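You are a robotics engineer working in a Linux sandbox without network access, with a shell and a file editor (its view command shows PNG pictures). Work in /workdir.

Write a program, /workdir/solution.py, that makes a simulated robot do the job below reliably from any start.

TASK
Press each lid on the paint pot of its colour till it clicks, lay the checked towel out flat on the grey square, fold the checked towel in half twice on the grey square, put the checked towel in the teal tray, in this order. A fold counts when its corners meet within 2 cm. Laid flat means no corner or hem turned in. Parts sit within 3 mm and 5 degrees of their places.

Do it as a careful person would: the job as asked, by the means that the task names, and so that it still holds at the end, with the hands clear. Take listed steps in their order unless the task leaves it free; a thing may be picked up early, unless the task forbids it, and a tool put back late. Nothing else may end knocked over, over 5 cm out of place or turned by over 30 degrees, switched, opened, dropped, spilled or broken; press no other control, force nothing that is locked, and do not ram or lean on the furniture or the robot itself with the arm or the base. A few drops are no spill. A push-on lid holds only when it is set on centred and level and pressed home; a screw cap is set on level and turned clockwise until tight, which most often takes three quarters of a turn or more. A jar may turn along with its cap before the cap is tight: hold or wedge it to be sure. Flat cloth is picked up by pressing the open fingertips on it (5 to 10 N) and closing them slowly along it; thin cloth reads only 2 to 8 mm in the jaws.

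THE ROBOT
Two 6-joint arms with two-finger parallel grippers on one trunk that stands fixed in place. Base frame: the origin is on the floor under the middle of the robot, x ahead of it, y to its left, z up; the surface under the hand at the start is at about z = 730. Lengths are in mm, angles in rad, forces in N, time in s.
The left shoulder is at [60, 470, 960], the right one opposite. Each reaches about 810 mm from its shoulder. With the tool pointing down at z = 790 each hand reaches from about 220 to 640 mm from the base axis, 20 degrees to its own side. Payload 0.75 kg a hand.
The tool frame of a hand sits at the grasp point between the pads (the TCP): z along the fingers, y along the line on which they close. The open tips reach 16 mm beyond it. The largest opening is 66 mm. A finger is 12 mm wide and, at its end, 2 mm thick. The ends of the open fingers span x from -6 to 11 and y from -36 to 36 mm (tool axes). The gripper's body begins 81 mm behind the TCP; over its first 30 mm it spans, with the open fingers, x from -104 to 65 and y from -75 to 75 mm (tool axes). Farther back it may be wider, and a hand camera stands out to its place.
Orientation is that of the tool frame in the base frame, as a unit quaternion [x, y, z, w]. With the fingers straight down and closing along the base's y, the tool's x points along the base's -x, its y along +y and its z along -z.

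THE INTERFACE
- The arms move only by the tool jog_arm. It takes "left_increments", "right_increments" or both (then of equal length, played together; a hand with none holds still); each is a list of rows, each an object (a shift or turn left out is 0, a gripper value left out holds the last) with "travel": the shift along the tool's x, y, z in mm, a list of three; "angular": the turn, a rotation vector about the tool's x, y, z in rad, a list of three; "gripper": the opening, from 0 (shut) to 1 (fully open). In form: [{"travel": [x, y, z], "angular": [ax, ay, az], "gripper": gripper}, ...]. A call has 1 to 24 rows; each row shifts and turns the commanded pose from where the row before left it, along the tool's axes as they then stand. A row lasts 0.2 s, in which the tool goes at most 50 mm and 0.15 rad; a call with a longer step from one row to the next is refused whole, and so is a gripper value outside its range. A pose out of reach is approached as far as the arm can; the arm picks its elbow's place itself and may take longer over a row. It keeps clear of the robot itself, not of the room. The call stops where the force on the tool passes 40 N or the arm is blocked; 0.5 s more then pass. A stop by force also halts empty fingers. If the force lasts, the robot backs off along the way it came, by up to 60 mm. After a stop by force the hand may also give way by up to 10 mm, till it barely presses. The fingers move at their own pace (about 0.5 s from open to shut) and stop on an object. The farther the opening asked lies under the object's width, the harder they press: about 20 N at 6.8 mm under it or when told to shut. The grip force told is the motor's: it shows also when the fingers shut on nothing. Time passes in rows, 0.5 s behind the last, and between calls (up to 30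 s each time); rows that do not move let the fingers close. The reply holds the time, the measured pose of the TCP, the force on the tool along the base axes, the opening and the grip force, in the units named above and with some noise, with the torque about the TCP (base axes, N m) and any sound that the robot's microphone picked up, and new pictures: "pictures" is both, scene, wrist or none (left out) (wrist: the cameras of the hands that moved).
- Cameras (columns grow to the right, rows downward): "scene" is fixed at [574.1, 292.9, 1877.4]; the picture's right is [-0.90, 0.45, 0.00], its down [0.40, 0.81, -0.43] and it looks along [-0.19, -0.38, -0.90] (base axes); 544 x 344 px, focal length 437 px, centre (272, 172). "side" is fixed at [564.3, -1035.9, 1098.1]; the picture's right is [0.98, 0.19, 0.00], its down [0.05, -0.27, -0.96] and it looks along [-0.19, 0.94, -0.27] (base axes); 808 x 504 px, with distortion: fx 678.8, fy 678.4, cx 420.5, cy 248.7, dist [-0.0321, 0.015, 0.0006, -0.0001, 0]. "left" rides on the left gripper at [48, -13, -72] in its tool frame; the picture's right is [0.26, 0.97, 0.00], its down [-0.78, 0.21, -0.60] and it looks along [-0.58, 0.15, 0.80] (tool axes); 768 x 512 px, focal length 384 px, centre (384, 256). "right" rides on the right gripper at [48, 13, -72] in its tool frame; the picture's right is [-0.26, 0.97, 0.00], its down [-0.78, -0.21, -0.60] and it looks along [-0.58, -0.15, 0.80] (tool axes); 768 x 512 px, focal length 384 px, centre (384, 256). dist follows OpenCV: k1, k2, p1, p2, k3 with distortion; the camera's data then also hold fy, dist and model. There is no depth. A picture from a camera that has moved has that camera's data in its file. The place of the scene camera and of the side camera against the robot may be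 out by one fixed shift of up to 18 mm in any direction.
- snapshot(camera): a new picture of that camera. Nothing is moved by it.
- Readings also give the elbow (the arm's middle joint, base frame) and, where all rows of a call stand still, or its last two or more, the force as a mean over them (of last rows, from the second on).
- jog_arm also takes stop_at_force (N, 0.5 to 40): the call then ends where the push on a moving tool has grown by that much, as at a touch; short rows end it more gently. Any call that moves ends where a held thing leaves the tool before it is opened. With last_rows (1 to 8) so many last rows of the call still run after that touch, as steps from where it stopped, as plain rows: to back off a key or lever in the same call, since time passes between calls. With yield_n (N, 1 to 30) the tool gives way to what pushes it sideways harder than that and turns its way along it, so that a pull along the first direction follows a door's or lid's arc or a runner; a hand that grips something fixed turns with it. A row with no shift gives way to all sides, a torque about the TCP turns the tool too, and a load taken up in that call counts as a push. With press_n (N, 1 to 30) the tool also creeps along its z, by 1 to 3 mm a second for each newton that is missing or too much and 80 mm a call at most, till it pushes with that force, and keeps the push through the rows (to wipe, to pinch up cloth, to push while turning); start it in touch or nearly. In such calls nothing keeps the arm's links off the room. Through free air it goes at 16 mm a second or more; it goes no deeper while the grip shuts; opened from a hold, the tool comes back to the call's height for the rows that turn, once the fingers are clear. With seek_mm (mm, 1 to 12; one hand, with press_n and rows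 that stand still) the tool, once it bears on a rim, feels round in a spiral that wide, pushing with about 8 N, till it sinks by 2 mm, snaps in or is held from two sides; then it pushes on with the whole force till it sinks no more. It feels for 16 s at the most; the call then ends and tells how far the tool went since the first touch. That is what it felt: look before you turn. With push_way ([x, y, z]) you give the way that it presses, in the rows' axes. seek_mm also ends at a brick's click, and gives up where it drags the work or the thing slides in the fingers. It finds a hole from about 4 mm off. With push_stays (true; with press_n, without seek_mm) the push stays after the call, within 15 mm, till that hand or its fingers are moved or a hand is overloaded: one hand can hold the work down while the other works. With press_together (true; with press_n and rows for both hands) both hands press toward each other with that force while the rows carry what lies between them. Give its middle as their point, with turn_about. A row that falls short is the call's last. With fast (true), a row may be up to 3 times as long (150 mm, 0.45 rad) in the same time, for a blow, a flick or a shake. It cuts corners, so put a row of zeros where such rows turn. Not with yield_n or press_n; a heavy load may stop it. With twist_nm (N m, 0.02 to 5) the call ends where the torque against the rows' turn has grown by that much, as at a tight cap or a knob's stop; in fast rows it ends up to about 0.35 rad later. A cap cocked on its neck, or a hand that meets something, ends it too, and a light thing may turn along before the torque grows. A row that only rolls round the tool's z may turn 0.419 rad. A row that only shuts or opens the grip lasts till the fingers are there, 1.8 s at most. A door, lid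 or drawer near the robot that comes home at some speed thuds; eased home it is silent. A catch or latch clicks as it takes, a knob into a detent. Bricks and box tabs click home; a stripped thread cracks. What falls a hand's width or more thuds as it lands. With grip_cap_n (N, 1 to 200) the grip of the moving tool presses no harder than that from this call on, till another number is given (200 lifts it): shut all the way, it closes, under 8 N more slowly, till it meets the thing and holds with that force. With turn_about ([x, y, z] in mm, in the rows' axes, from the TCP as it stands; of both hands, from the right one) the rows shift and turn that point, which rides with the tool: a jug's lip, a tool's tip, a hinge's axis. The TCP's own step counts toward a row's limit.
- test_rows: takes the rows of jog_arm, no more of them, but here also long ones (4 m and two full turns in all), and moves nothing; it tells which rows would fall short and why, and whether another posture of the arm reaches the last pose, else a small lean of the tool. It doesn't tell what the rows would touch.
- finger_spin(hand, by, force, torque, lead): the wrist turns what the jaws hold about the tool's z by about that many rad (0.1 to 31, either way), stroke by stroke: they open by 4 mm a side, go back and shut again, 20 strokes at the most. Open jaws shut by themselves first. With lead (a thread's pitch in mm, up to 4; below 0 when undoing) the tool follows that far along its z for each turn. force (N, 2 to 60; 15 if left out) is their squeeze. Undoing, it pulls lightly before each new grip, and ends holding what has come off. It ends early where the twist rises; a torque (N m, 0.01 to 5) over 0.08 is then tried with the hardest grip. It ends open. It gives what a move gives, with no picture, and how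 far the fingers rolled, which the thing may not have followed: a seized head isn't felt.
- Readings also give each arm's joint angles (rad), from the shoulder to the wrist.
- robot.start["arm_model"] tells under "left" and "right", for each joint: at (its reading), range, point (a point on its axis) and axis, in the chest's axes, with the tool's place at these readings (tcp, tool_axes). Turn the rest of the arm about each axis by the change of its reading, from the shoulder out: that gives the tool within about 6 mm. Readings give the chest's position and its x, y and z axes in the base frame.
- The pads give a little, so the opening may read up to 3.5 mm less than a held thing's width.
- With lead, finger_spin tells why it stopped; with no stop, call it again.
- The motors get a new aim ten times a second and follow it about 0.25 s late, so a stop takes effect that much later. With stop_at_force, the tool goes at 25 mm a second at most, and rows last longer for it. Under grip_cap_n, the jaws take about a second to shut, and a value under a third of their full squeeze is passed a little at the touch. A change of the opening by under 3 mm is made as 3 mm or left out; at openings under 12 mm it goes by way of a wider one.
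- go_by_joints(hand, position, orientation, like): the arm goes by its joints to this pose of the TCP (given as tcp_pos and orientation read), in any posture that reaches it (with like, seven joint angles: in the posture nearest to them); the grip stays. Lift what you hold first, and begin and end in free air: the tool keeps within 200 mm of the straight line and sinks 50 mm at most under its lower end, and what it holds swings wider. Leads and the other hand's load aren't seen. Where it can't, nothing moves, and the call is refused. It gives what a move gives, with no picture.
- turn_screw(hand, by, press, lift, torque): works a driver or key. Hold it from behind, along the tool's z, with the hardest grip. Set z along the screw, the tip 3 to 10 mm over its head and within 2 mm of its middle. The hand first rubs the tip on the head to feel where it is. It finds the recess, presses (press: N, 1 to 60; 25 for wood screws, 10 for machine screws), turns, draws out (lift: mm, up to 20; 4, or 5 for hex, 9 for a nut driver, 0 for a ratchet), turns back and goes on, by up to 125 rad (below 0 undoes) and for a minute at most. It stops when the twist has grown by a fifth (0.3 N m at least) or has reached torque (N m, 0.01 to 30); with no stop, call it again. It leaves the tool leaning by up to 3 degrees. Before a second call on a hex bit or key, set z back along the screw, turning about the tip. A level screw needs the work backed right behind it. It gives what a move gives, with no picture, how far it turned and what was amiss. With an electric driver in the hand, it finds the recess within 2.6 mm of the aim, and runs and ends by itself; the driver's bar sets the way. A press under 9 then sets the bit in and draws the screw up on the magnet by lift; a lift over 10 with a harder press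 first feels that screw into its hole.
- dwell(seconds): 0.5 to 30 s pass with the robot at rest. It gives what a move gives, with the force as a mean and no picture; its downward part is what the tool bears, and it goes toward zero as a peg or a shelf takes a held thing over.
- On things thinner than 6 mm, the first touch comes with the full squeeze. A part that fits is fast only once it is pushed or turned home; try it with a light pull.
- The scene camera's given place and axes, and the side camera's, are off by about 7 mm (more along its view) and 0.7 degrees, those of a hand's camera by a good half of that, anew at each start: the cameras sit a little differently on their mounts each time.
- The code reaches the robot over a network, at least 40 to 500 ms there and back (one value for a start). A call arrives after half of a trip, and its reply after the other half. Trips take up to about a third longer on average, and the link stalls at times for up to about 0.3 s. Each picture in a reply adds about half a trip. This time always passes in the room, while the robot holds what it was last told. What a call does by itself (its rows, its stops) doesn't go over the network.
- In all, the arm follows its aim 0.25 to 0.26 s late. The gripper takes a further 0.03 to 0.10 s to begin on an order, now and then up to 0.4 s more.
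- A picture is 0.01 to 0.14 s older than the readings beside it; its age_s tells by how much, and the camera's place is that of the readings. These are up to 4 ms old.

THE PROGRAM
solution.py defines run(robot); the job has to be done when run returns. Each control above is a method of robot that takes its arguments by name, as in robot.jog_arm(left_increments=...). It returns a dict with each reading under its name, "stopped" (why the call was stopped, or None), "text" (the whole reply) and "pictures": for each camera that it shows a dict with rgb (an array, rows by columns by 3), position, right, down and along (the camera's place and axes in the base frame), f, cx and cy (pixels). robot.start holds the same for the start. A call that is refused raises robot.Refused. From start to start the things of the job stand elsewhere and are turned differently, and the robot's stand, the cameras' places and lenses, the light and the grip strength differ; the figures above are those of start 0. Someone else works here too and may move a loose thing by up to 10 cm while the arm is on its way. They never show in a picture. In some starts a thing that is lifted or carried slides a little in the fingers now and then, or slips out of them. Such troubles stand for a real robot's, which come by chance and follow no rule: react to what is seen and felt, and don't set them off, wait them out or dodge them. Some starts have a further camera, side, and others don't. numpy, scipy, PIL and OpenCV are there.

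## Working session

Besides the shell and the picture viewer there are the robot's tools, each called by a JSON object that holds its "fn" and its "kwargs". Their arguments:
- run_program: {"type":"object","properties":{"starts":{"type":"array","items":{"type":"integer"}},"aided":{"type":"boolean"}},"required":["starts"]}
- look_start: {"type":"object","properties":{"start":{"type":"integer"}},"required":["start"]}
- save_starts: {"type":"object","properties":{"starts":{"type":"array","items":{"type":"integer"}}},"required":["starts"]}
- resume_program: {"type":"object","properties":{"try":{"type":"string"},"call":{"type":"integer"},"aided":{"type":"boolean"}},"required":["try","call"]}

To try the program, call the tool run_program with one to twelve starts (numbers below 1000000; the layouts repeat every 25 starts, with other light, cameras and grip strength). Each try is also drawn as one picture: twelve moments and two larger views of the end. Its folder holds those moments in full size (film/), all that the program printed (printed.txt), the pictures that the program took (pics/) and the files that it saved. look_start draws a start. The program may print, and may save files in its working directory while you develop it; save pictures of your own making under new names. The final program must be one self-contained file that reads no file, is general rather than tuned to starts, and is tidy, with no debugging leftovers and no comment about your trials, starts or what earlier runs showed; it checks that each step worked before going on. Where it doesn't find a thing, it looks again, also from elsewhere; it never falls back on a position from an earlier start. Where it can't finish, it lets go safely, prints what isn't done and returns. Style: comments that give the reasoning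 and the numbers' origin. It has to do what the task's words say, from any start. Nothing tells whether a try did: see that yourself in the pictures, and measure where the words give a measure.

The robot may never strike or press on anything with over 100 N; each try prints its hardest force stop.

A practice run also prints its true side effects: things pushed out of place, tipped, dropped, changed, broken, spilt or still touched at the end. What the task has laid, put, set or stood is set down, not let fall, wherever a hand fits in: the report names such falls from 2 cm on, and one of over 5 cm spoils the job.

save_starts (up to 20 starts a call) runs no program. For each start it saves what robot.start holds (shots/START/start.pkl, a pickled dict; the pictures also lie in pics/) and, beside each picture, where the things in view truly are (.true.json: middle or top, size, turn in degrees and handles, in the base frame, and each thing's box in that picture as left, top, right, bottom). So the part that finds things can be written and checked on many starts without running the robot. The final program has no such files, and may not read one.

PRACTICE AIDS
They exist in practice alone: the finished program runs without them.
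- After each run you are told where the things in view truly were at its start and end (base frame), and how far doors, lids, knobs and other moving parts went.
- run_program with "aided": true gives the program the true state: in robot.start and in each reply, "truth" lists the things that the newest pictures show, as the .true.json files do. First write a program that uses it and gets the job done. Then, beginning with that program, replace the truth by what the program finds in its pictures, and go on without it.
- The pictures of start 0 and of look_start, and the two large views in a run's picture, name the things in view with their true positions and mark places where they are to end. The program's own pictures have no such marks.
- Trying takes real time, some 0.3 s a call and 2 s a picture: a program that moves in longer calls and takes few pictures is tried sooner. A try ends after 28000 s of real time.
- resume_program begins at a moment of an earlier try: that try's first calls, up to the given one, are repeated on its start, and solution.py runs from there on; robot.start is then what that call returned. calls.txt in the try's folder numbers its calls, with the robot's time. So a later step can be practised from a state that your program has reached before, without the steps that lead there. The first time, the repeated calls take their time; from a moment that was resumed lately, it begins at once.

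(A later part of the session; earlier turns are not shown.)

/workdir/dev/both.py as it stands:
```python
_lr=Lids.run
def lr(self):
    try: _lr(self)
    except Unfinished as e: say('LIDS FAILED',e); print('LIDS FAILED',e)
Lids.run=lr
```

View /workdir/tmp/m.png

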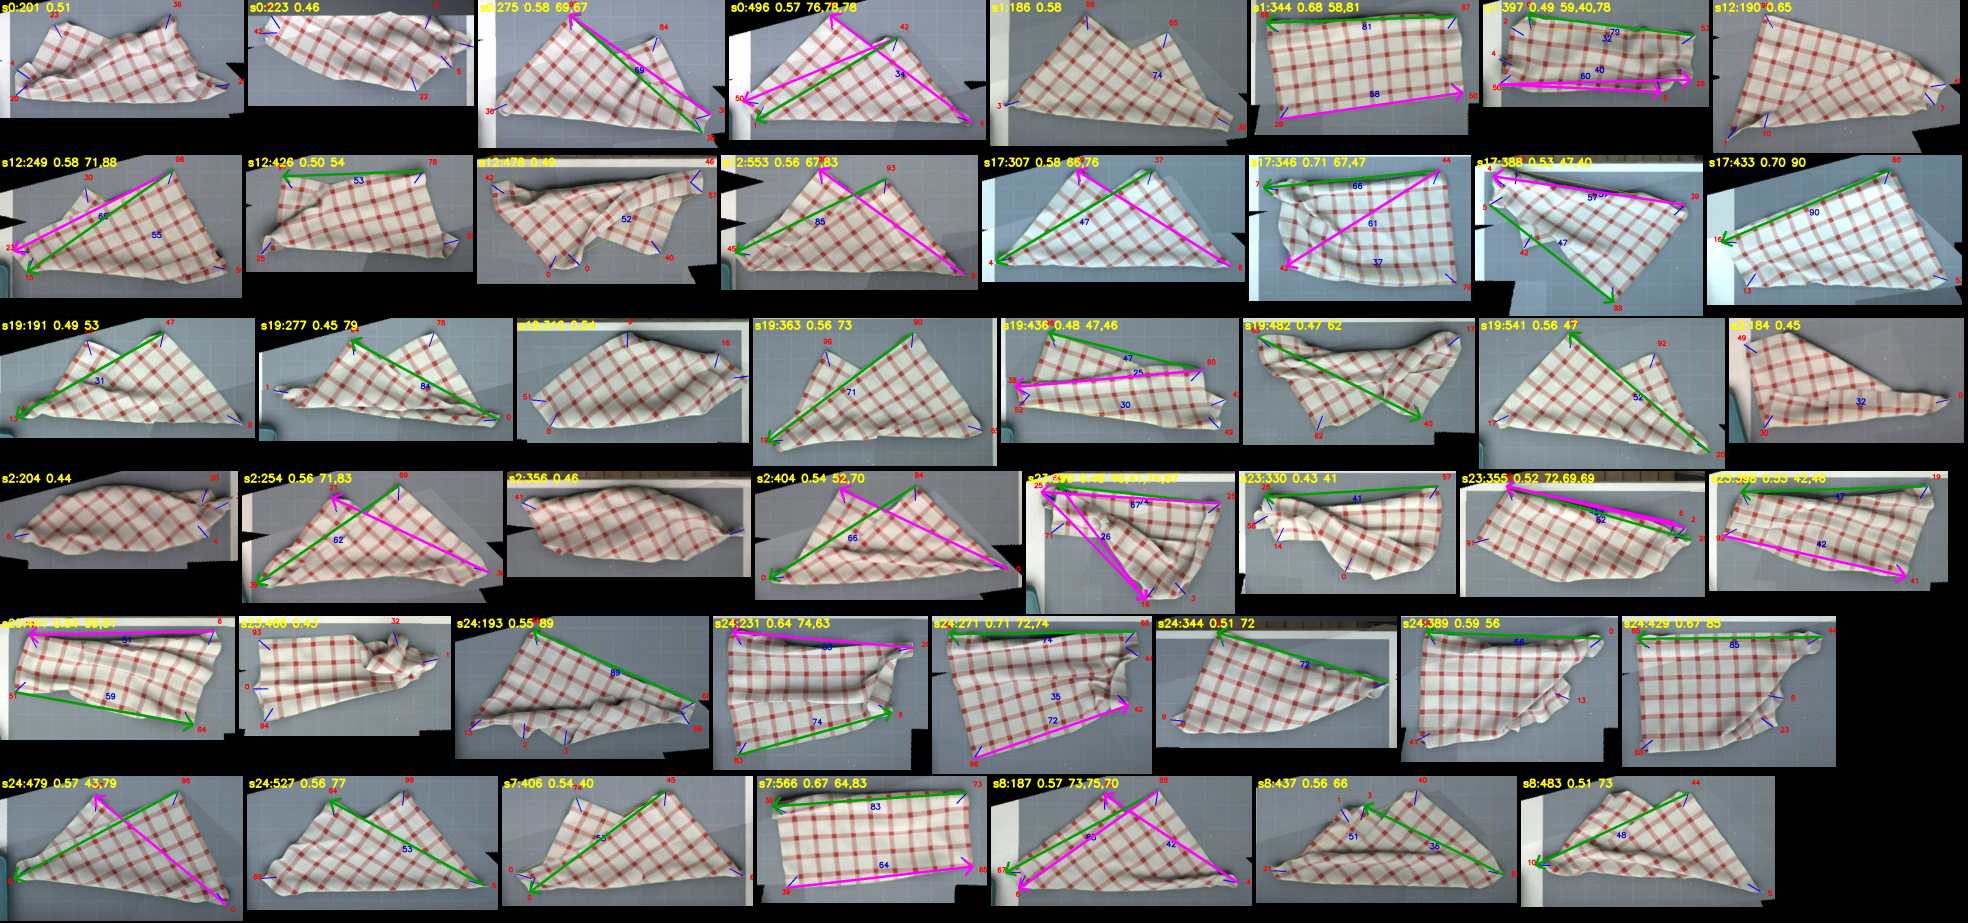

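```bash
cd /workdir; wc -l src/*.py dev/devlog.py dev/both.py; cat src/a_head.py src/b_arm.py
```

```text
  159 src/a_head.py
  351 src/b_arm.py
  169 src/c_square.py
  100 src/d_lidsee.py
  210 src/e_lids.py
  200 src/f_clothsee.py
   33 src/f_tray.py
  245 src/g_towel.py
  334 src/h_job.py
   26 src/i_main.py
   55 dev/devlog.py
    5 dev/both.py
 1887 total
"""Lids onto the paint pots; towel laid flat, folded twice and put in the tray.

Lengths are in mm and angles in degrees unless a name says otherwise. A hand's
pose is the point between its fingertips and the tool's axes, both as they
truly are: each arm is first calibrated on the grid of the grey square.
"""
from collections import namedtuple
from functools import cached_property
from itertools import permutations

import cv2
import numpy as np
from scipy import ndimage
from scipy.optimize import least_squares
from scipy.spatial.transform import Rotation

TABLE = 730.0
UP = np.array([0.0, 0.0, 1.0])
TIP = 16.0  # the fingertips lie this far beyond the TCP
OPEN = 66.0  # the widest opening

# Sizes of the things, measured in the pictures.
SQUARE = np.array([500.0, 560.0])  # the grey square, along x and y
GRID = 50.0  # the pitch of its grid ...
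GRID_START = np.array([35.0, 40.0])  # ... and its first lines, from the near right corner


class Unfinished(Exception):
    """A step cannot be completed."""


# ---------------------------------------------------------------- geometry

def vec(*values):
    return np.array(values, float)


def at(xy, z):
    return vec(xy[0], xy[1], z)


def norm(v):
    return float(np.linalg.norm(v))


def unit(v):
    return np.asarray(v, float) / max(norm(v), 1e-9)


def across(v):
    """The plane vector v turned a quarter turn to the left."""
    return vec(-v[1], v[0])


def bearing(v):
    return float(np.degrees(np.arctan2(v[1], v[0])))


def heading(angle):
    return vec(np.cos(np.radians(angle)), np.sin(np.radians(angle)))


def wrap(value, period=360.0):
    return (value + period / 2) % period - period / 2


def turn(rotvec):
    return Rotation.from_rotvec(rotvec).as_matrix()


def rotvec(matrix):
    return Rotation.from_matrix(matrix).as_rotvec()


def tool(yaw, lean=0.0, towards=None):
    """Tool axes with the hand camera facing yaw and the tips swung out by lean.

    The tips swing towards yaw unless told otherwise, which keeps both at one height.
    """
    axis = -across(heading(yaw if towards is None else towards))
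    return (turn(at(axis, 0) * np.radians(lean)) @ turn(UP * np.radians(yaw))
            @ np.diag([-1.0, 1.0, -1.0]))


def tilt_and_yaw(axes):
    """Tool axes split into a turn about a level axis (x and y, rad) and the yaw of the upright hand."""
    axis = np.cross(-UP, axes[:, 2])
    tilt = unit(axis) * np.arctan2(norm(axis), -axes[2, 2])
    return tilt[:2], bearing(-(turn(-tilt) @ axes)[:2, 0])


def white_of(pixels):
    """The colour of white under this light: the mean of the brighter, nearly grey pixels."""
    pixels = pixels.reshape(-1, 3)
    level = pixels.mean(1)
    greyish = (np.ptp(pixels, axis=1) < 0.22 * level) & (pixels.max(1) < 252)
    if greyish.sum() < 50:
        return np.full(3, 200.0)
    pixels, level = pixels[greyish], level[greyish]
    return pixels[level >= np.percentile(level, 70)].mean(0)


class View:
    """A picture with its camera's pose."""

    def __init__(self, picture):
        self.rgb = np.asarray(picture["rgb"])
        self.f = float(picture["f"])
        self.centre = vec(picture["cx"], picture["cy"]) - 0.5  # pixel middles are whole numbers here
        self.position = np.array(picture["position"], float)
        self.axes = np.column_stack([picture["right"], picture["down"], picture["along"]]).astype(float)
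        self.free = np.ones(self.rgb.shape[:2], bool)  # pixels that the robot does not hide
        self.white = white_of(self.rgb[::4, ::4].astype(np.float32))
        self.classes = None  # what it shows of the towel, once worked out

    def project(self, points):
        local = (np.asarray(points, float) - self.position) @ self.axes
        return local[..., :2] / np.maximum(local[..., 2:], 1e-3) * self.f + self.centre

    def hide(self, hulls):
        """Mark what lies behind the convex hulls of these sets of points as not seen."""
        hidden = np.zeros(self.free.shape, np.uint8)
        for hull in hulls:
            local = (hull - self.position) @ self.axes
            edges = np.concatenate([local + (other - local) * t for other in local for t in np.linspace(0, 1, 9)])
            edges = edges[edges[:, 2] > 4]  # the part in front of the lens
            if len(edges):
                outline = edges[:, :2] / edges[:, 2:] * self.f + self.centre
                cv2.fillConvexPoly(hidden, cv2.convexHull(outline.astype(np.int32)), 1)
        self.free &= hidden == 0

    def rays(self, pixels):
        plane = (np.asarray(pixels, float) - self.centre) / self.f
        return np.concatenate([plane, np.ones_like(plane[..., :1])], -1) @ self.axes.T

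    def on_plane(self, pixels, z):
        rays = self.rays(pixels)
        return self.position[:2] + rays[..., :2] * (z - self.position[2]) / np.minimum(rays[..., 2:], -1e-3)

    def pixels(self):
        rows, cols = np.indices(self.rgb.shape[:2])
        return np.dstack([cols, rows])

    @staticmethod
    def cells(low, high, cell, z):
        """Points of the plane z between two corners, indexed [x, y]."""
        x, y = np.meshgrid(np.arange(low[0], high[0], cell), np.arange(low[1], high[1], cell), indexing="ij")
        return np.dstack([x, y, np.full_like(x, z)])

    def sample(self, image, points):
        """An image of this view's size at the pixels of points; 0 outside."""
        uv = np.clip(self.project(points), -9, 9999).astype(np.float32)
        return cv2.remap(np.asarray(image, np.float32), uv if uv.ndim == 3 else uv[None], None, cv2.INTER_LINEAR)

    def from_above(self, low, high, cell=1.0, z=TABLE):
        """The plane z between two corners, and which of its cells are seen."""
        points = self.cells(low, high, cell, z)
        return self.sample(self.rgb, points), self.sample(self.free, points) > 0.99

# ---------------------------------------------------------------- the arms

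JOINTS = [0, 1, 3, 4, 5, 6]  # the third of the seven readings belongs to no joint
# How far off the calibration's unknowns are likely to be: six joint zeros, the
# hand camera's turn and shift on its mount, and the shift of the whole arm.
SPREAD = np.r_[np.radians([1.5, 0.5, 0.6, 3, 2.5, 3]), np.radians([0.4] * 3), [4.0] * 3, 15, 15, 1.5]
# How far each joint trails its command, measured by stepping it to and fro.
FRICTION = np.radians([0.1, 0.3, 0.38, 0.15, 0.18, 0.1])
# From shoulder to wrist the links are 606 mm long. Short of 580 the elbow keeps
# enough bend to be steered, and short of 550 enough for fine work.
STRETCH, EASY_STRETCH = 580.0, 550.0
ROLL = 160.0  # the hand turns half a turn either way from the arm's bearing; this leaves a margin


class Arm:
    """One arm's kinematics, and the errors that lie between its readings and the truth."""

    def __init__(self, name, start):
        model = start["arm_model"][name]
        chest = np.array(start["chest position"], float)
        self.name = name
        self.axis = np.array([unit(model["axis"][j]) for j in JOINTS])
        self.point = np.array([model["point"][j] for j in JOINTS]) + chest
        self.zero = np.array([model["at"][j] for j in JOINTS])
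        self.range = np.array([model["range"][j] for j in JOINTS])
        self.tcp = np.array(model["tcp"]) + chest
        self.axes = Rotation.from_matrix(model["tool_axes"]).as_matrix()
        self.shoulder = self.point[1]
        self.error = np.zeros(len(SPREAD))
        self.sightings = []
        self.lead = np.zeros(6)  # by how much each joint's command is ahead of the joint
        self.update(start)

    def update(self, reply):
        self.read_tcp = np.array(reply[self.name + "_tcp_pos"], float)
        self.read_axes = Rotation.from_quat(reply[self.name + "_orientation"]).as_matrix()
        self.joints = np.array(reply[self.name + "_joint angles"], float)[JOINTS]
        self.elbow = np.array(reply[self.name + "_elbow"], float)
        self.width = reply[self.name + "_gripper_width"]
        self.squeeze = reply[self.name + "_grip_force"]
        self.force = np.array(reply[self.name + "_ft_force"], float)

    def forward(self, joints):
        """The TCP, the tool's axes and the Jacobian at these joint angles."""
        spin, shift, axes, points = np.eye(3), np.zeros(3), [], []
        steps = turn(self.axis * (joints - self.zero)[:, None])
        for axis, point, step in zip(self.axis, self.point, steps):
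            axes.append(spin @ axis)
            points.append(spin @ point + shift)
            shift = shift + spin @ (point - step @ point)
            spin = spin @ step
        tcp = spin @ self.tcp + shift
        return tcp, spin @ self.axes, np.vstack([np.cross(axes, tcp - np.array(points)).T, np.transpose(axes)])

    def inverse(self, tcp, axes):
        """Joint angles for a pose, elbow up, or None where it is out of reach."""
        way = tcp - 200 * axes[:, 2] - self.shoulder  # the wrist lies 200 mm behind the TCP
        waist = np.arctan2(way[1], way[0])
        roll = np.radians(wrap(bearing(axes[:2, 1]) - 90 - np.degrees(waist)))
        joints = vec(waist * self.axis[0, 2], 0.4, 1.7, 0, 1.0, roll * -self.axis[0, 2])
        weight = np.repeat([1.0, 200.0], 3)
        for _ in range(40):
            here, here_axes, jacobian = self.forward(joints)
            miss = np.r_[tcp - here, rotvec(axes @ here_axes.T)] * weight
            if norm(miss) < 0.02:
                inside = np.all((joints > self.range[:, 0]) & (joints < self.range[:, 1]))
                return joints if inside else None
            jacobian = jacobian * weight[:, None]
            step = np.linalg.solve(jacobian.T @ jacobian + 4 * np.eye(6), jacobian.T @ miss)
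            joints = joints + step * min(1.0, 0.4 / np.abs(step).max())
        return None

    def correction(self, joints, error=None):
        """The turn and shift that take a read pose to the true one at these joint angles."""
        error = self.error if error is None else error
        tcp, axes, _ = self.forward(joints)
        true_tcp, true_axes, _ = self.forward(joints + error[:6])
        spin = true_axes @ axes.T
        return spin, true_tcp + error[12:] - spin @ tcp

    def pose(self):
        spin, shift = self.correction(self.joints)
        axes = spin @ self.read_axes
        return spin @ self.read_tcp + shift + TIP * axes[:, 2], axes

    @property
    def tip(self):
        return self.pose()[0]

    def as_read(self, tip, axes):
        """What TCP and axes will read when the hand truly has this pose."""
        tcp = tip - TIP * axes[:, 2]
        joints = self.inverse(tcp - self.error[12:], axes)
        spin, shift = self.correction(self.joints if joints is None else joints - self.error[:6])
        return spin.T @ (tcp - shift), spin.T @ axes

    def with_lead(self, poses):
        """The commands for a run of read poses: each joint is led by its friction, the way it is to go."""
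        commands, last = [], None
        for tcp, axes in poses:
            joints = self.inverse(tcp, axes)
            if joints is not None:
                # The shoulder's friction grows with its load, and so with the reach.
                friction = FRICTION + np.eye(6)[1] * np.radians(0.0017) * norm((tcp - self.shoulder)[:2])
                if last is not None:
                    # A very small turn takes up only part of the lead, so that it cannot overshoot by much.
                    self.lead = np.clip(self.lead + 4 * (joints - last), -friction, friction)
                last = joints
            twist = self.forward(self.joints if last is None else last)[2] @ self.lead
            commands.append((tcp + twist[:3], turn(twist[3:]) @ axes))
        return commands

    def stretch(self, tip, axes):
        return norm(tip - (200 + TIP) * axes[:, 2] - self.shoulder)

    def lean_for(self, tip, stretch=STRETCH):
        """The least lean with which the arm reaches tip."""
        needed = [self.stretch(tip, tool(self.bearing(tip), lean)) for lean in range(71)]
        return next((lean for lean, s in enumerate(needed) if s < stretch), int(np.argmin(needed)))

    def eased(self, tcp, axes, stretch):
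        """The pose leaned about the fingertips until it needs no more than this stretch: a straight elbow locks."""
        tip = tcp + TIP * axes[:, 2]
        outward = turn(at(-across(heading(self.bearing(tip))), 0) * np.radians(0.25))
        while stretch < self.stretch(tip, axes) > self.stretch(tip, outward @ axes):
            axes = outward @ axes
        return tip - TIP * axes[:, 2], axes

    def distance(self, points):
        return np.linalg.norm(points[..., :2] - self.shoulder[:2], axis=-1)

    def bearing(self, point):
        return bearing(np.asarray(point)[:2] - self.shoulder[:2])

    def reaching(self, tip, yaw=None):
        """A pose at tip, as upright as the reach allows and as near to yaw as the wrist's stops do."""
        towards = self.bearing(tip)
        roll = 0.0 if yaw is None else np.clip(wrap(yaw - towards), -ROLL, ROLL)
        return tip, tool(towards + roll, self.lean_for(tip), towards)

    def ends(self, start, end):
        """Two poses as position, tilt and yaw (rad), the yaw going the long way if the wrist's stop is in the short."""
        (tilt, yaw), (end_tilt, end_yaw) = tilt_and_yaw(start[1]), tilt_and_yaw(end[1])
        change, swing = wrap(end_yaw - yaw), self.bearing(end[0]) - self.bearing(start[0])
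        if abs(change - swing) > 15:
            change = wrap(end_yaw - self.bearing(end[0])) - wrap(yaw - self.bearing(start[0])) + swing
        return np.r_[start[0], tilt, np.radians(yaw)], np.r_[end[0], end_tilt, np.radians(yaw + change)]

    def camera(self, reading, error=None):
        """The hand camera's true position and axes, from the readings that came with a picture."""
        error = self.error if error is None else error
        joints, hand_axes, position, axes = reading
        spin, shift = self.correction(joints, error)
        return (spin @ (position + hand_axes @ error[9:12]) + shift,
                spin @ turn(hand_axes @ error[6:9]) @ axes)

    def hulls(self):
        """Sets of points whose convex hulls cover the fingers, the hand and the forearm."""
        tip, axes = self.pose()
        fingers = [[(x, side * (self.width / 2 + y), z - TIP) for z, xs, ys in FINGER for x in xs for y in ys]
                   for side in (-1, 1)]
        ball = 55 * np.vstack([np.eye(3), -np.eye(3)])
        forearm = np.vstack([tip - (200 + TIP) * axes[:, 2] + ball, self.elbow + ball])
        return [tip + np.array(points) @ axes.T for points in fingers + [HULL]] + [forearm]

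    def view(self, picture, other):
        """A hand camera's picture with its true pose, and its fingers and the other arm masked out."""
        view = View(picture)
        view.reading = (self.joints, self.read_axes, view.position, view.axes)
        view.position, view.axes = self.camera(view.reading)
        view.tip, view.hand_axes = self.pose()
        view.hide(self.hulls()[:2] + other.hulls())
        return view

    def calibrate(self, reading=None, position=None, axes=None):
        """Refit the errors, with one more sighting of where the camera truly was."""
        if reading is not None:
            self.sightings.append((reading, position, axes))

        def misses(scaled):
            out = [scaled]
            for reading, position, axes in self.sightings:
                model_position, model_axes = self.camera(reading, scaled * SPREAD)
                # The grid gives the camera to about 0.5 mm and 0.1 degrees.
                out += [(model_position - position) / 0.5, np.degrees(rotvec(model_axes @ axes.T)) / 0.1]
            return np.concatenate(out)

        self.error = least_squares(misses, self.error / SPREAD, loss="soft_l1", f_scale=3.0).x * SPREAD


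# The fingers widen from the tips to their roots: tool z, then the spans in x and y.
FINGER = [(17.5, (-7.5, 9), (-1.5, 4)), (-45, (-34, 36), (-1.5, 24)), (-80, (-34, 36), (-1.5, 40))]

# The hand's outermost points in tool axes, from the fingertips: the box on its
# bracket, the finger rail, the camera and the wrist.
HULL = np.array([(x, side * y, z) for side in (-1, 1) for xs, y, zs in (
    ((-110, -65), 25, (-100, -151)), ((-22, 22), 75, (-97, -127)), ((65,), 30, (-78, -104)),
    ((-35, 35), 35, (-160, -230))) for x in xs for z in zs])
# The room: the wall and its sill in x from the square's corner; the robot's own bench.
WALL, SILL, SILL_Z = 515.0, 462.0, 900.0
BENCH_X, BENCH_Z = 178.0, 832.0
OVER_ALL = 850.0  # fingertips at this height clear everything on the counter


class Rig:
    """Both arms, moved by their true poses."""

    def __init__(self, robot):
        self.robot = robot
        self.left, self.right = Arm("left", robot.start), Arm("right", robot.start)
        self.corner = None  # the grey square's near right corner
        self.scene_corner = None  # the same, as the scene camera has it
        self.snaps = 0  # how many have been heard

    def jog(self, rows, **options):
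        """Play rows, given for each arm, in calls of at most 24."""
        count = max(len(r) for r in rows.values())
        for first in range(0, count, 24):
            reply = self.robot.jog_arm(
                **{arm.name + "_increments": r[first:first + 24] for arm, r in rows.items()}, **options)
            self.left.update(reply)
            self.right.update(reply)
            self.snaps += any(line.startswith("heard") and ("snap" in line or "click" in line)
                              for line in reply["text"].splitlines())
            trace(self, rows, reply, options)
            if reply["stopped"]:
                for arm in rows:  # a stop sets the command to where the hand is
                    arm.lead = np.zeros(6)
                break
        return reply

    def move(self, paths, step=45.0, width=None, rest=0, **options):
        """Take each arm through its poses, starting from where it is read to be.

        The arms pass their n-th poses together; step is the most that a row of 0.2 s goes.
        """
        paths = {arm: path if isinstance(path, list) else [path] for arm, path in paths.items()}
        legs = [dict(zip(paths, goals)) for goals in zip(*paths.values())]
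        poses = {arm: [(arm.read_tcp, arm.read_axes)] for arm in paths}
        for leg in legs:
            self.extend(poses, {arm: arm.as_read(*goal) for arm, goal in leg.items()}, step, 0.13, STRETCH + 12)
        if len(legs) > 1 and any(arm.inverse(*pose) is None for arm in poses for pose in poses[arm]):
            # Rows are relative, so one that falls short would shift all later legs: start each afresh.
            for leg in legs:
                reply = self.move(leg, step, width, rest * (leg is legs[-1]), **options)
                if reply["stopped"]:
                    break
            return reply
        led = {arm: arm.with_lead(poses[arm]) for arm in paths}
        commands = {arm: led[arm][:1] for arm in paths}
        for goals in list(zip(*led.values()))[1:]:
            self.extend(commands, dict(zip(led, goals)), 49.9, 0.145, np.inf)  # the limits of a row
        rows = {arm: [{"travel": (axes.T @ (next_tcp - tcp)).tolist(), "angular": rotvec(axes.T @ next_axes).tolist()}
                      for (tcp, axes), (next_tcp, next_axes) in zip(path, path[1:])] + [{} for _ in range(rest)]
                for arm, path in commands.items()}
        if width is not None:
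            for arm_rows in rows.values():
                arm_rows[0]["gripper"] = width / OPEN
        return self.jog(rows, **options)

    @staticmethod
    def extend(paths, goals, step, radians, stretch):
        """Continue each arm's list of poses to its goal, all in the same number of even steps."""
        ends = {arm: arm.ends(path[-1], goals[arm]) for arm, path in paths.items()}
        count = int(max(np.ceil(max(norm((end - start)[:3]) / step, norm((end - start)[3:]) / radians, 0.5))
                        for start, end in ends.values()))
        while True:
            more = {arm: [arm.eased(x[:3], turn(at(x[3:5], 0)) @ tool(np.degrees(x[5])), stretch)
                          for x in np.linspace(start, end, count + 1)] for arm, (start, end) in ends.items()}
            if count > 200 or all(norm(rotvec(a[1].T @ b[1])) <= radians
                                  for path in more.values() for a, b in zip(path, path[1:])):
                break
            count += 1
        for arm, path in more.items():
            paths[arm] += path[1:]

    def settle(self, poses, within=2.0, degrees=1.0, tries=5, **options):
        """Joint friction leaves a hand some mm short: ask for the rest until it is there."""
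        for attempt in range(tries + 1):
            off = {}
            for arm, (tip, axes) in poses.items():
                here, here_axes = arm.pose()
                if norm(tip - here) > within or np.degrees(norm(rotvec(axes @ here_axes.T))) > degrees:
                    off[arm] = (tip, axes)
            if not off or attempt == tries:
                return not off
            self.move(off, step=20.0, **options)

    def room(self, arm, tip, axes):
        """By how many mm a pose is clear of the furniture and of the arm's own limits."""
        tcp = tip - TIP * axes[:, 2]
        joints = arm.inverse(tcp, axes)
        if joints is None:
            return -100.0
        x, _, z = (tip + HULL @ axes.T).T
        ahead = self.corner[0] + np.where(z > SILL_Z - 20, SILL, WALL) - x
        behind = np.maximum(x - BENCH_X, z - BENCH_Z) + 8  # the robot keeps off its bench by itself
        stops = np.minimum(joints - arm.range[:, 0], arm.range[:, 1] - joints)
        return min(ahead.min(), behind.min(), z.min() - 755,  # the tray's rim
                   600 - arm.stretch(tip, axes),
                   2 * np.degrees(stops.min()), np.degrees(abs(joints[4])))  # a straight wrist cannot be steered

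    def best_axes(self, arm, tip, options):
        """Of (cost, axes) options the cheapest that has room at tip and on the last 45 mm before it."""
        best, least = None, np.inf
        for cost, axes in sorted(options, key=lambda option: option[0]):
            if cost < least:
                room = min(self.room(arm, tip - back * axes[:, 2], axes) for back in (0, 45))
                cost += 6 * max(0.0, 14 - room) + 30 * max(0.0, 5 - room)
                cost += max(0.0, arm.stretch(tip, axes) - EASY_STRETCH)
                if cost < least:
                    best, least = axes, cost
        return best

    def level(self, arm, tip, yaw):
        """The most upright pose at tip with both fingertips at one height."""
        return tip, self.best_axes(arm, tip, [(abs(lean), tool(yaw, lean)) for lean in range(-45, 46, 3)])

    def press(self, arm, rows, force, **options):
        """Play rows while pushing straight down."""
        return self.jog({arm: rows}, press_n=force, push_way=(arm.pose()[1].T @ -UP).tolist(), **options)

    def travel(self, arm, tip, axes, height=OVER_ALL, **options):
        """Go to a pose over the top of things, turning the hand only well away from sill and bench."""
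        def stage(point):
            return vec(np.clip(point[0], 270, self.corner[0] + 300), point[1], max(point[2], height))

        here, here_axes = arm.pose()
        path = [(here - np.clip(height - here[2], 0, 45) * here_axes[:, 2], here_axes), (stage(here), here_axes),
                (stage(tip), axes), (tip, axes)]
        path = [pose for pose, before in zip(path, [(here, here_axes)] + path)
                if norm(pose[0] - before[0]) > 1 or pose[1] is not before[1]]
        return self.move({arm: path}, **options)

    def grip(self, arms, *widths, **options):
        return self.jog({arm: [{"gripper": w / OPEN} for w in widths] for arm in arms}, **options)

    def look(self, arm):
        """A picture from a hand at rest."""
        reply = self.jog({arm: [{}]}, pictures="wrist")
        return arm.view(reply["pictures"][arm.name], self.right if arm is self.left else self.left)

    def overview(self):
        """A picture from the scene camera, shifted to agree with the arms and with these masked out."""
        view = View(self.robot.snapshot(camera="scene")["pictures"]["scene"])
        if self.scene_corner is not None:
            view.position += at(self.corner - self.scene_corner, 0)
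            view.hide(self.left.hulls() + self.right.hulls())
        return view
```

```bash
cd /workdir; cat src/g_towel.py
```

```text
# ---------------------------------------------------------------- handling cloth

SIGHT = unit(vec(-0.26, 0, 1.04))  # the middle of the part of the picture that the fingers leave free
JAWS = 50.0  # the opening that a pinch begins with; from under 40 the stiff cloth raises no pleat
# How far inside a corner it is pinched at the first, second and third try. Nearer to it, the tip stays bent.
DEPTHS = (43, 50, 58)
# How far from its shoulder a hand can work on the counter, and how far it can carry things 130 mm or more above it.
REACH, HIGH_REACH = 665.0, 738.0
SQUEEZE = 16.0  # with a set force the jaws close on against the friction of the counter; without, they stall


class Hands:
    """Looking at cloth, pinching it, carrying it and letting it go."""

    def __init__(self, rig):
        self.rig, self.left, self.right = rig, rig.left, rig.right
        self.tray = None
        self.twist = {}  # for each hand that holds cloth: its yaw less the bearing that the cloth has from it

    def spot(self, x, y, height=0.0):
        return at(self.rig.corner + (x, y), TABLE + height)

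    def in_reach(self, x, y, way, reach=REACH):
        """x and y from the square's corner, moved along way until the right hand reaches them."""
        place = vec(x, y)
        while self.right.distance(self.spot(*place)) > reach and norm(place - (x, y)) < 300:
            place += 5 * vec(*way)
        return place

    def park(self, arm):
        tip = self.spot(70, 520, 270) if arm is self.left else self.spot(70, -330, 250)
        if norm(arm.tip - tip) > 30:
            self.rig.travel(arm, *arm.reaching(tip), width=OPEN)

    def view_of(self, arm, point, distance, yaw):
        """A picture with point in the free part, from as straight above as the arm reaches."""
        poses = []
        for lean in range(0, 51, 5):
            axes = tool(yaw, lean, arm.bearing(point))
            tip = at(point, TABLE) - axes @ (LENS + distance * SIGHT)
            poses.append((min(self.rig.room(arm, tip, axes), 20), -lean, tip, axes))
            if poses[-1][0] == 20:
                break
        self.rig.travel(arm, *max(poses, key=lambda pose: pose[:2])[2:], height=TABLE + 90, width=OPEN)
        return self.rig.look(arm)

    def outline(self, arm, point, yaw=0.0, distance=470, most=4):
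        """Look at point, and on from there until all of the towel is seen."""
        views = []
        while point is not None and len(views) < most:
            views.append(self.view_of(arm, point, distance, yaw))
            outline = Outline(views, self.rig.corner, self.tray)
            point = outline.beyond([other.tip for other in self.twist])
        debug(outline, views)
        return outline

    # ---- taking hold

    def touch(self, arm, middle, axes, opening, force, above=0.0):
        """Bring the fingertips down on cloth and press; from 4 mm above a single layer the press finds it."""
        self.rig.travel(arm, at(middle, TABLE + 45 + above), axes, height=TABLE + 90, width=opening)
        for height, step in ((15, 12), (4, 8)):
            if self.rig.move({arm: (at(middle, TABLE + height + above), axes)}, step=step, stop_at_force=16)["stopped"]:
                break
        self.rig.press(arm, [{}] * 4, force)

    @staticmethod
    def stroke(arm, shift, widths):
        """Rows that shift the hand along the counter in even steps, one for each opening (None keeps the last)."""
        travel = (arm.pose()[1].T @ at(shift / len(widths), 0)).tolist()
        return [{"travel": travel} if width is None else {"travel": travel, "gripper": width / OPEN} for width in widths]

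    def pinch(self, arm, middle, axes, way, opening=JAWS):
        """Press both fingertips on the cloth and shut them; tells whether they hold it."""
        self.touch(arm, middle, axes, opening, 8)
        self.rig.press(arm, [{"gripper": 0.0}, {}, {}], 8, grip_cap_n=SQUEEZE)
        return self.caught(arm, axes, way)

    def astride(self, arm, point, way, roll):
        """Axes with the jaws along way, and the finger that lies behind set lower by roll."""
        options = [(abs(lean) + abs(wrap(yaw - arm.bearing(point))) / 10,
                    turn(at(-across(way), 0) * np.radians(roll)) @ tool(yaw, lean))
                   for yaw in bearing(way) + vec(-90, 90) for lean in range(-48, 49, 4)]
        return self.rig.best_axes(arm, at(point, TABLE), options)

    def pinch_edge(self, arm, edge, inward, depth, roll):
        """Pinch all layers at an edge: one finger pins them depth inside it, the other shoves them up from the counter.

        A plain pinch takes the top layer alone. The roll makes up for the layers under the inner finger.
        """
        opening = depth + 10
        axes = self.astride(arm, edge + depth * inward, inward, roll)
        self.touch(arm, edge + (depth - opening / 2) * inward, axes, opening, 10, 2)
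        # The jaws take four rows to shut; meanwhile the hand follows, so that the inner finger stands still.
        self.rig.press(arm, self.stroke(arm, opening / 2 * inward, [0] * 4) + [{}, {}], 10, grip_cap_n=SQUEEZE)
        return self.caught(arm, axes, bearing(inward))

    def caught(self, arm, axes, way):
        """Lift a pinch off the counter, and note how it holds the cloth if it does."""
        self.rig.move({arm: (arm.tip + 16 * UP, axes)}, step=10, width=0)
        say('PINCH', arm.name, arm.tip[:2] - self.rig.corner, 'twist', int(wrap(tilt_and_yaw(axes)[1] - way)), arm.width, arm.squeeze)
        if self.holds(arm):
            self.twist[arm] = wrap(tilt_and_yaw(axes)[1] - way)
        return arm in self.twist

    @staticmethod
    def holds(*arms):
        """A pleat reads from 1.5 mm for one layer to 14 for four."""
        return all(0.8 < arm.width < 20 for arm in arms)

    def hold_for(self, arm, outline, tip, depth, way):
        """The hand's pose for a pinch about depth inside a tip of the outline, its pleat along way if that can be.

        Both fingers have to find cloth.
        """
        inside = morph(outline.mask, cv2.MORPH_ERODE, 4)
        wish = tip.point + depth * tip.inward
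        shifts = np.array([along * tip.inward + aside * across(tip.inward)
                           for along in range(0, 29, 2) for aside in range(-20, 21, 2)])
        options, middles = [], {}
        side = 1 if arm is self.left else -1
        for twist in side * np.arange(-45, 121, 15):  # the wrist can keep these while the cloth is carried
            yaw = way + twist
            feet = np.array([jaw * (JAWS / 2) * across(heading(yaw)) + end * heading(yaw)
                             for jaw in (-1, 1) for end in (-3, 3)])
            costs = np.linalg.norm(shifts, axis=1) + 50 * ~outline.value(inside, (wish + shifts)[:, None] + feet).all(1)
            for lean in range(-49, 50, 7):
                axes = tool(yaw, lean)
                middles[id(axes)] = wish + shifts[costs.argmin()]
                options.append((costs.min() + 25 * abs(np.sin(np.radians(twist))) + abs(twist) / 20 + abs(lean) / 3, axes))
        axes = self.rig.best_axes(arm, at(wish, TABLE), options)
        return middles[id(axes)], axes

    def take(self, arm, tip, way=None):
        """Look at a tip of the outline from nearby, for it may have been moved, and pinch it; deeper at each try."""
        for depth in DEPTHS:
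            yaw = arm.bearing(tip.point) + np.clip(wrap(bearing(tip.inward) - arm.bearing(tip.point)), -120, 120)
            outline = self.outline(arm, tip.point + 20 * tip.inward, yaw, 260, 1)
            near = [other for other in outline.tips() if norm(other.point - tip.point) < 50]
            if not near:
                return False
            tip = min(near, key=lambda other: norm(other.point - tip.point) + other.angle / 5)
            along = bearing(tip.inward) if way is None else way
            middle, axes = self.hold_for(arm, outline, tip, depth, along)
            say('TIP', tip.point - self.rig.corner, int(bearing(tip.inward)), 'depth', int(norm(middle - tip.point)))
            if self.pinch(arm, middle, axes, along):
                return True
        return False

    def drag(self, outline, shift):
        """Press on the towel just inside its leading edge and draw it along: it slides like a plate, and ridges come out."""
        way = unit(shift)
        ray = outline.points.mean(0) + np.outer(np.arange(0, 300, 3), way)
        feet = ray[:, None] + np.outer((-1, 1), OPEN / 2 * across(way))
        good = outline.value(morph(outline.mask, cv2.MORPH_ERODE, 15), feet).all(1)
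        good &= self.tray.outside(np.hstack([feet, feet + shift])).min(1) > 25
        good &= (ray + shift)[:, 0] > BENCH_X + 50
        point = ray[np.flatnonzero(good).max(initial=0)]
        options = [(abs(lean), tool(bearing(way) + half, lean)) for lean in range(-45, 46, 3) for half in (0, 180)]
        self.park(self.right)
        self.touch(self.left, point, self.rig.best_axes(self.left, at(point + shift, TABLE), options), OPEN, 6, 2)
        shift = shift + 5 * way  # the soft arm stays that much behind
        self.rig.press(self.left, self.stroke(self.left, shift, [None] * int(2 + norm(shift) / 12)) + [{}], 6)
        self.withdraw(self.left)

    # ---- carrying

    def held(self, arm, tip, way):
        """A pose at tip in which the held cloth has the bearing way; level if near the counter."""
        yaw, towards = way + self.twist[arm], arm.bearing(tip)
        if tip[2] < TABLE + 12 and abs(wrap(yaw - towards)) < ROLL:
            return self.rig.level(arm, tip, yaw)
        pose = arm.reaching(tip, yaw)
        if self.rig.room(arm, *pose) > 12:
            return pose
        yaw = tilt_and_yaw(pose[1])[1]
        return tip, self.rig.best_axes(arm, tip, [(abs(lean) + abs(aside) / 7, tool(yaw, lean, towards + aside))
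                                                  for lean in range(-20, 66, 5) for aside in range(-40, 41, 20)])

    def carry(self, ways, stations, gap=0.0, step=25):
        """Carry the cloth through stations (x, y, height); the second of two hands keeps gap to the left."""
        for x, y, height in stations:
            poses = {arm: self.held(arm, self.spot(x, y + k * gap, height), way) for k, (arm, way) in enumerate(ways.items())}
            if not self.shift(poses, step):
                return False
        return True

    def shift(self, poses, step):
        """Move the hands that hold cloth; tells whether they got there and still hold it."""
        for _ in range(4):  # a pleat that settles in the jaws stops the call just as one that leaves them
            stopped = self.rig.move(poses, step=step)["stopped"]
            if not stopped or "left the tool" not in stopped or not self.holds(*poses):
                break
        return not stopped and self.holds(*poses)

    def lift(self, height):
        return self.shift({arm: (at(arm.tip, TABLE + height), arm.pose()[1]) for arm in self.twist}, 25)

    def gap(self):
        return norm(self.left.tip - self.right.tip)

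    def stretch(self):
        """Draw the hands apart until the cloth between them is taut, and give the gap at which it just is."""
        arms, pulls = (self.left, self.right), []
        while self.gap() < norm(TOWEL) and self.holds(*arms) and len(pulls) < 30:
            way = unit(self.left.tip - self.right.tip)
            self.rig.move({arm: (arm.tip + side * 6 * way, arm.pose()[1]) for arm, side in zip(arms, (1, -1))}, step=6)
            pulls.append((self.right.force - self.left.force) @ way)
            if pulls[-1] > min(min(pulls) + 7, 22):  # the least pull read is the joints' friction
                break
        say('TAUT', round(self.gap()), np.array(pulls))
        return self.gap() - 7

    # ---- letting go

    def smooth_down(self, shifts):
        """Open the fingers while they press and shift outward, which draws each pleat flat."""
        for arm, shift in shifts.items():
            self.rig.press(arm, [{}] * 4, 7)
            self.rig.press(arm, self.stroke(arm, shift, [*np.linspace(0, JAWS, 5)[1:], None]) + [{}], 7,
                           push_stays=True, grip_cap_n=200)
        self.withdraw()

    def unhook(self, arm, point, outward, opening, above=0.0):
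        """An edge stays bent back after a pinch: one finger pins the cloth at point, the other sweeps the edge flat."""
        self.touch(arm, point, self.astride(arm, point, outward, 6), 0, 8, 5 + above)
        self.rig.press(arm, self.stroke(arm, opening / 2 * outward, np.linspace(0, opening, 5)[1:]) + [{}, {}], 8,
                       grip_cap_n=200)
        self.withdraw(arm)

    def let_go(self, opening=JAWS):
        """Set down whatever is held and open the hands."""
        if not self.twist:
            return
        for arm in self.twist:
            if self.holds(arm) and arm.tip[2] > TABLE + 50:
                way = tilt_and_yaw(arm.pose()[1])[1] - self.twist[arm]
                self.rig.move({arm: self.held(arm, at(arm.tip, TABLE + 35), way)}, step=25, stop_at_force=20)
        self.rig.grip(self.twist, opening)
        self.withdraw()

    def withdraw(self, *arms):
        self.rig.move({arm: (arm.tip + 70 * UP, arm.pose()[1]) for arm in arms or self.twist}, step=20)
        self.twist = {}
```

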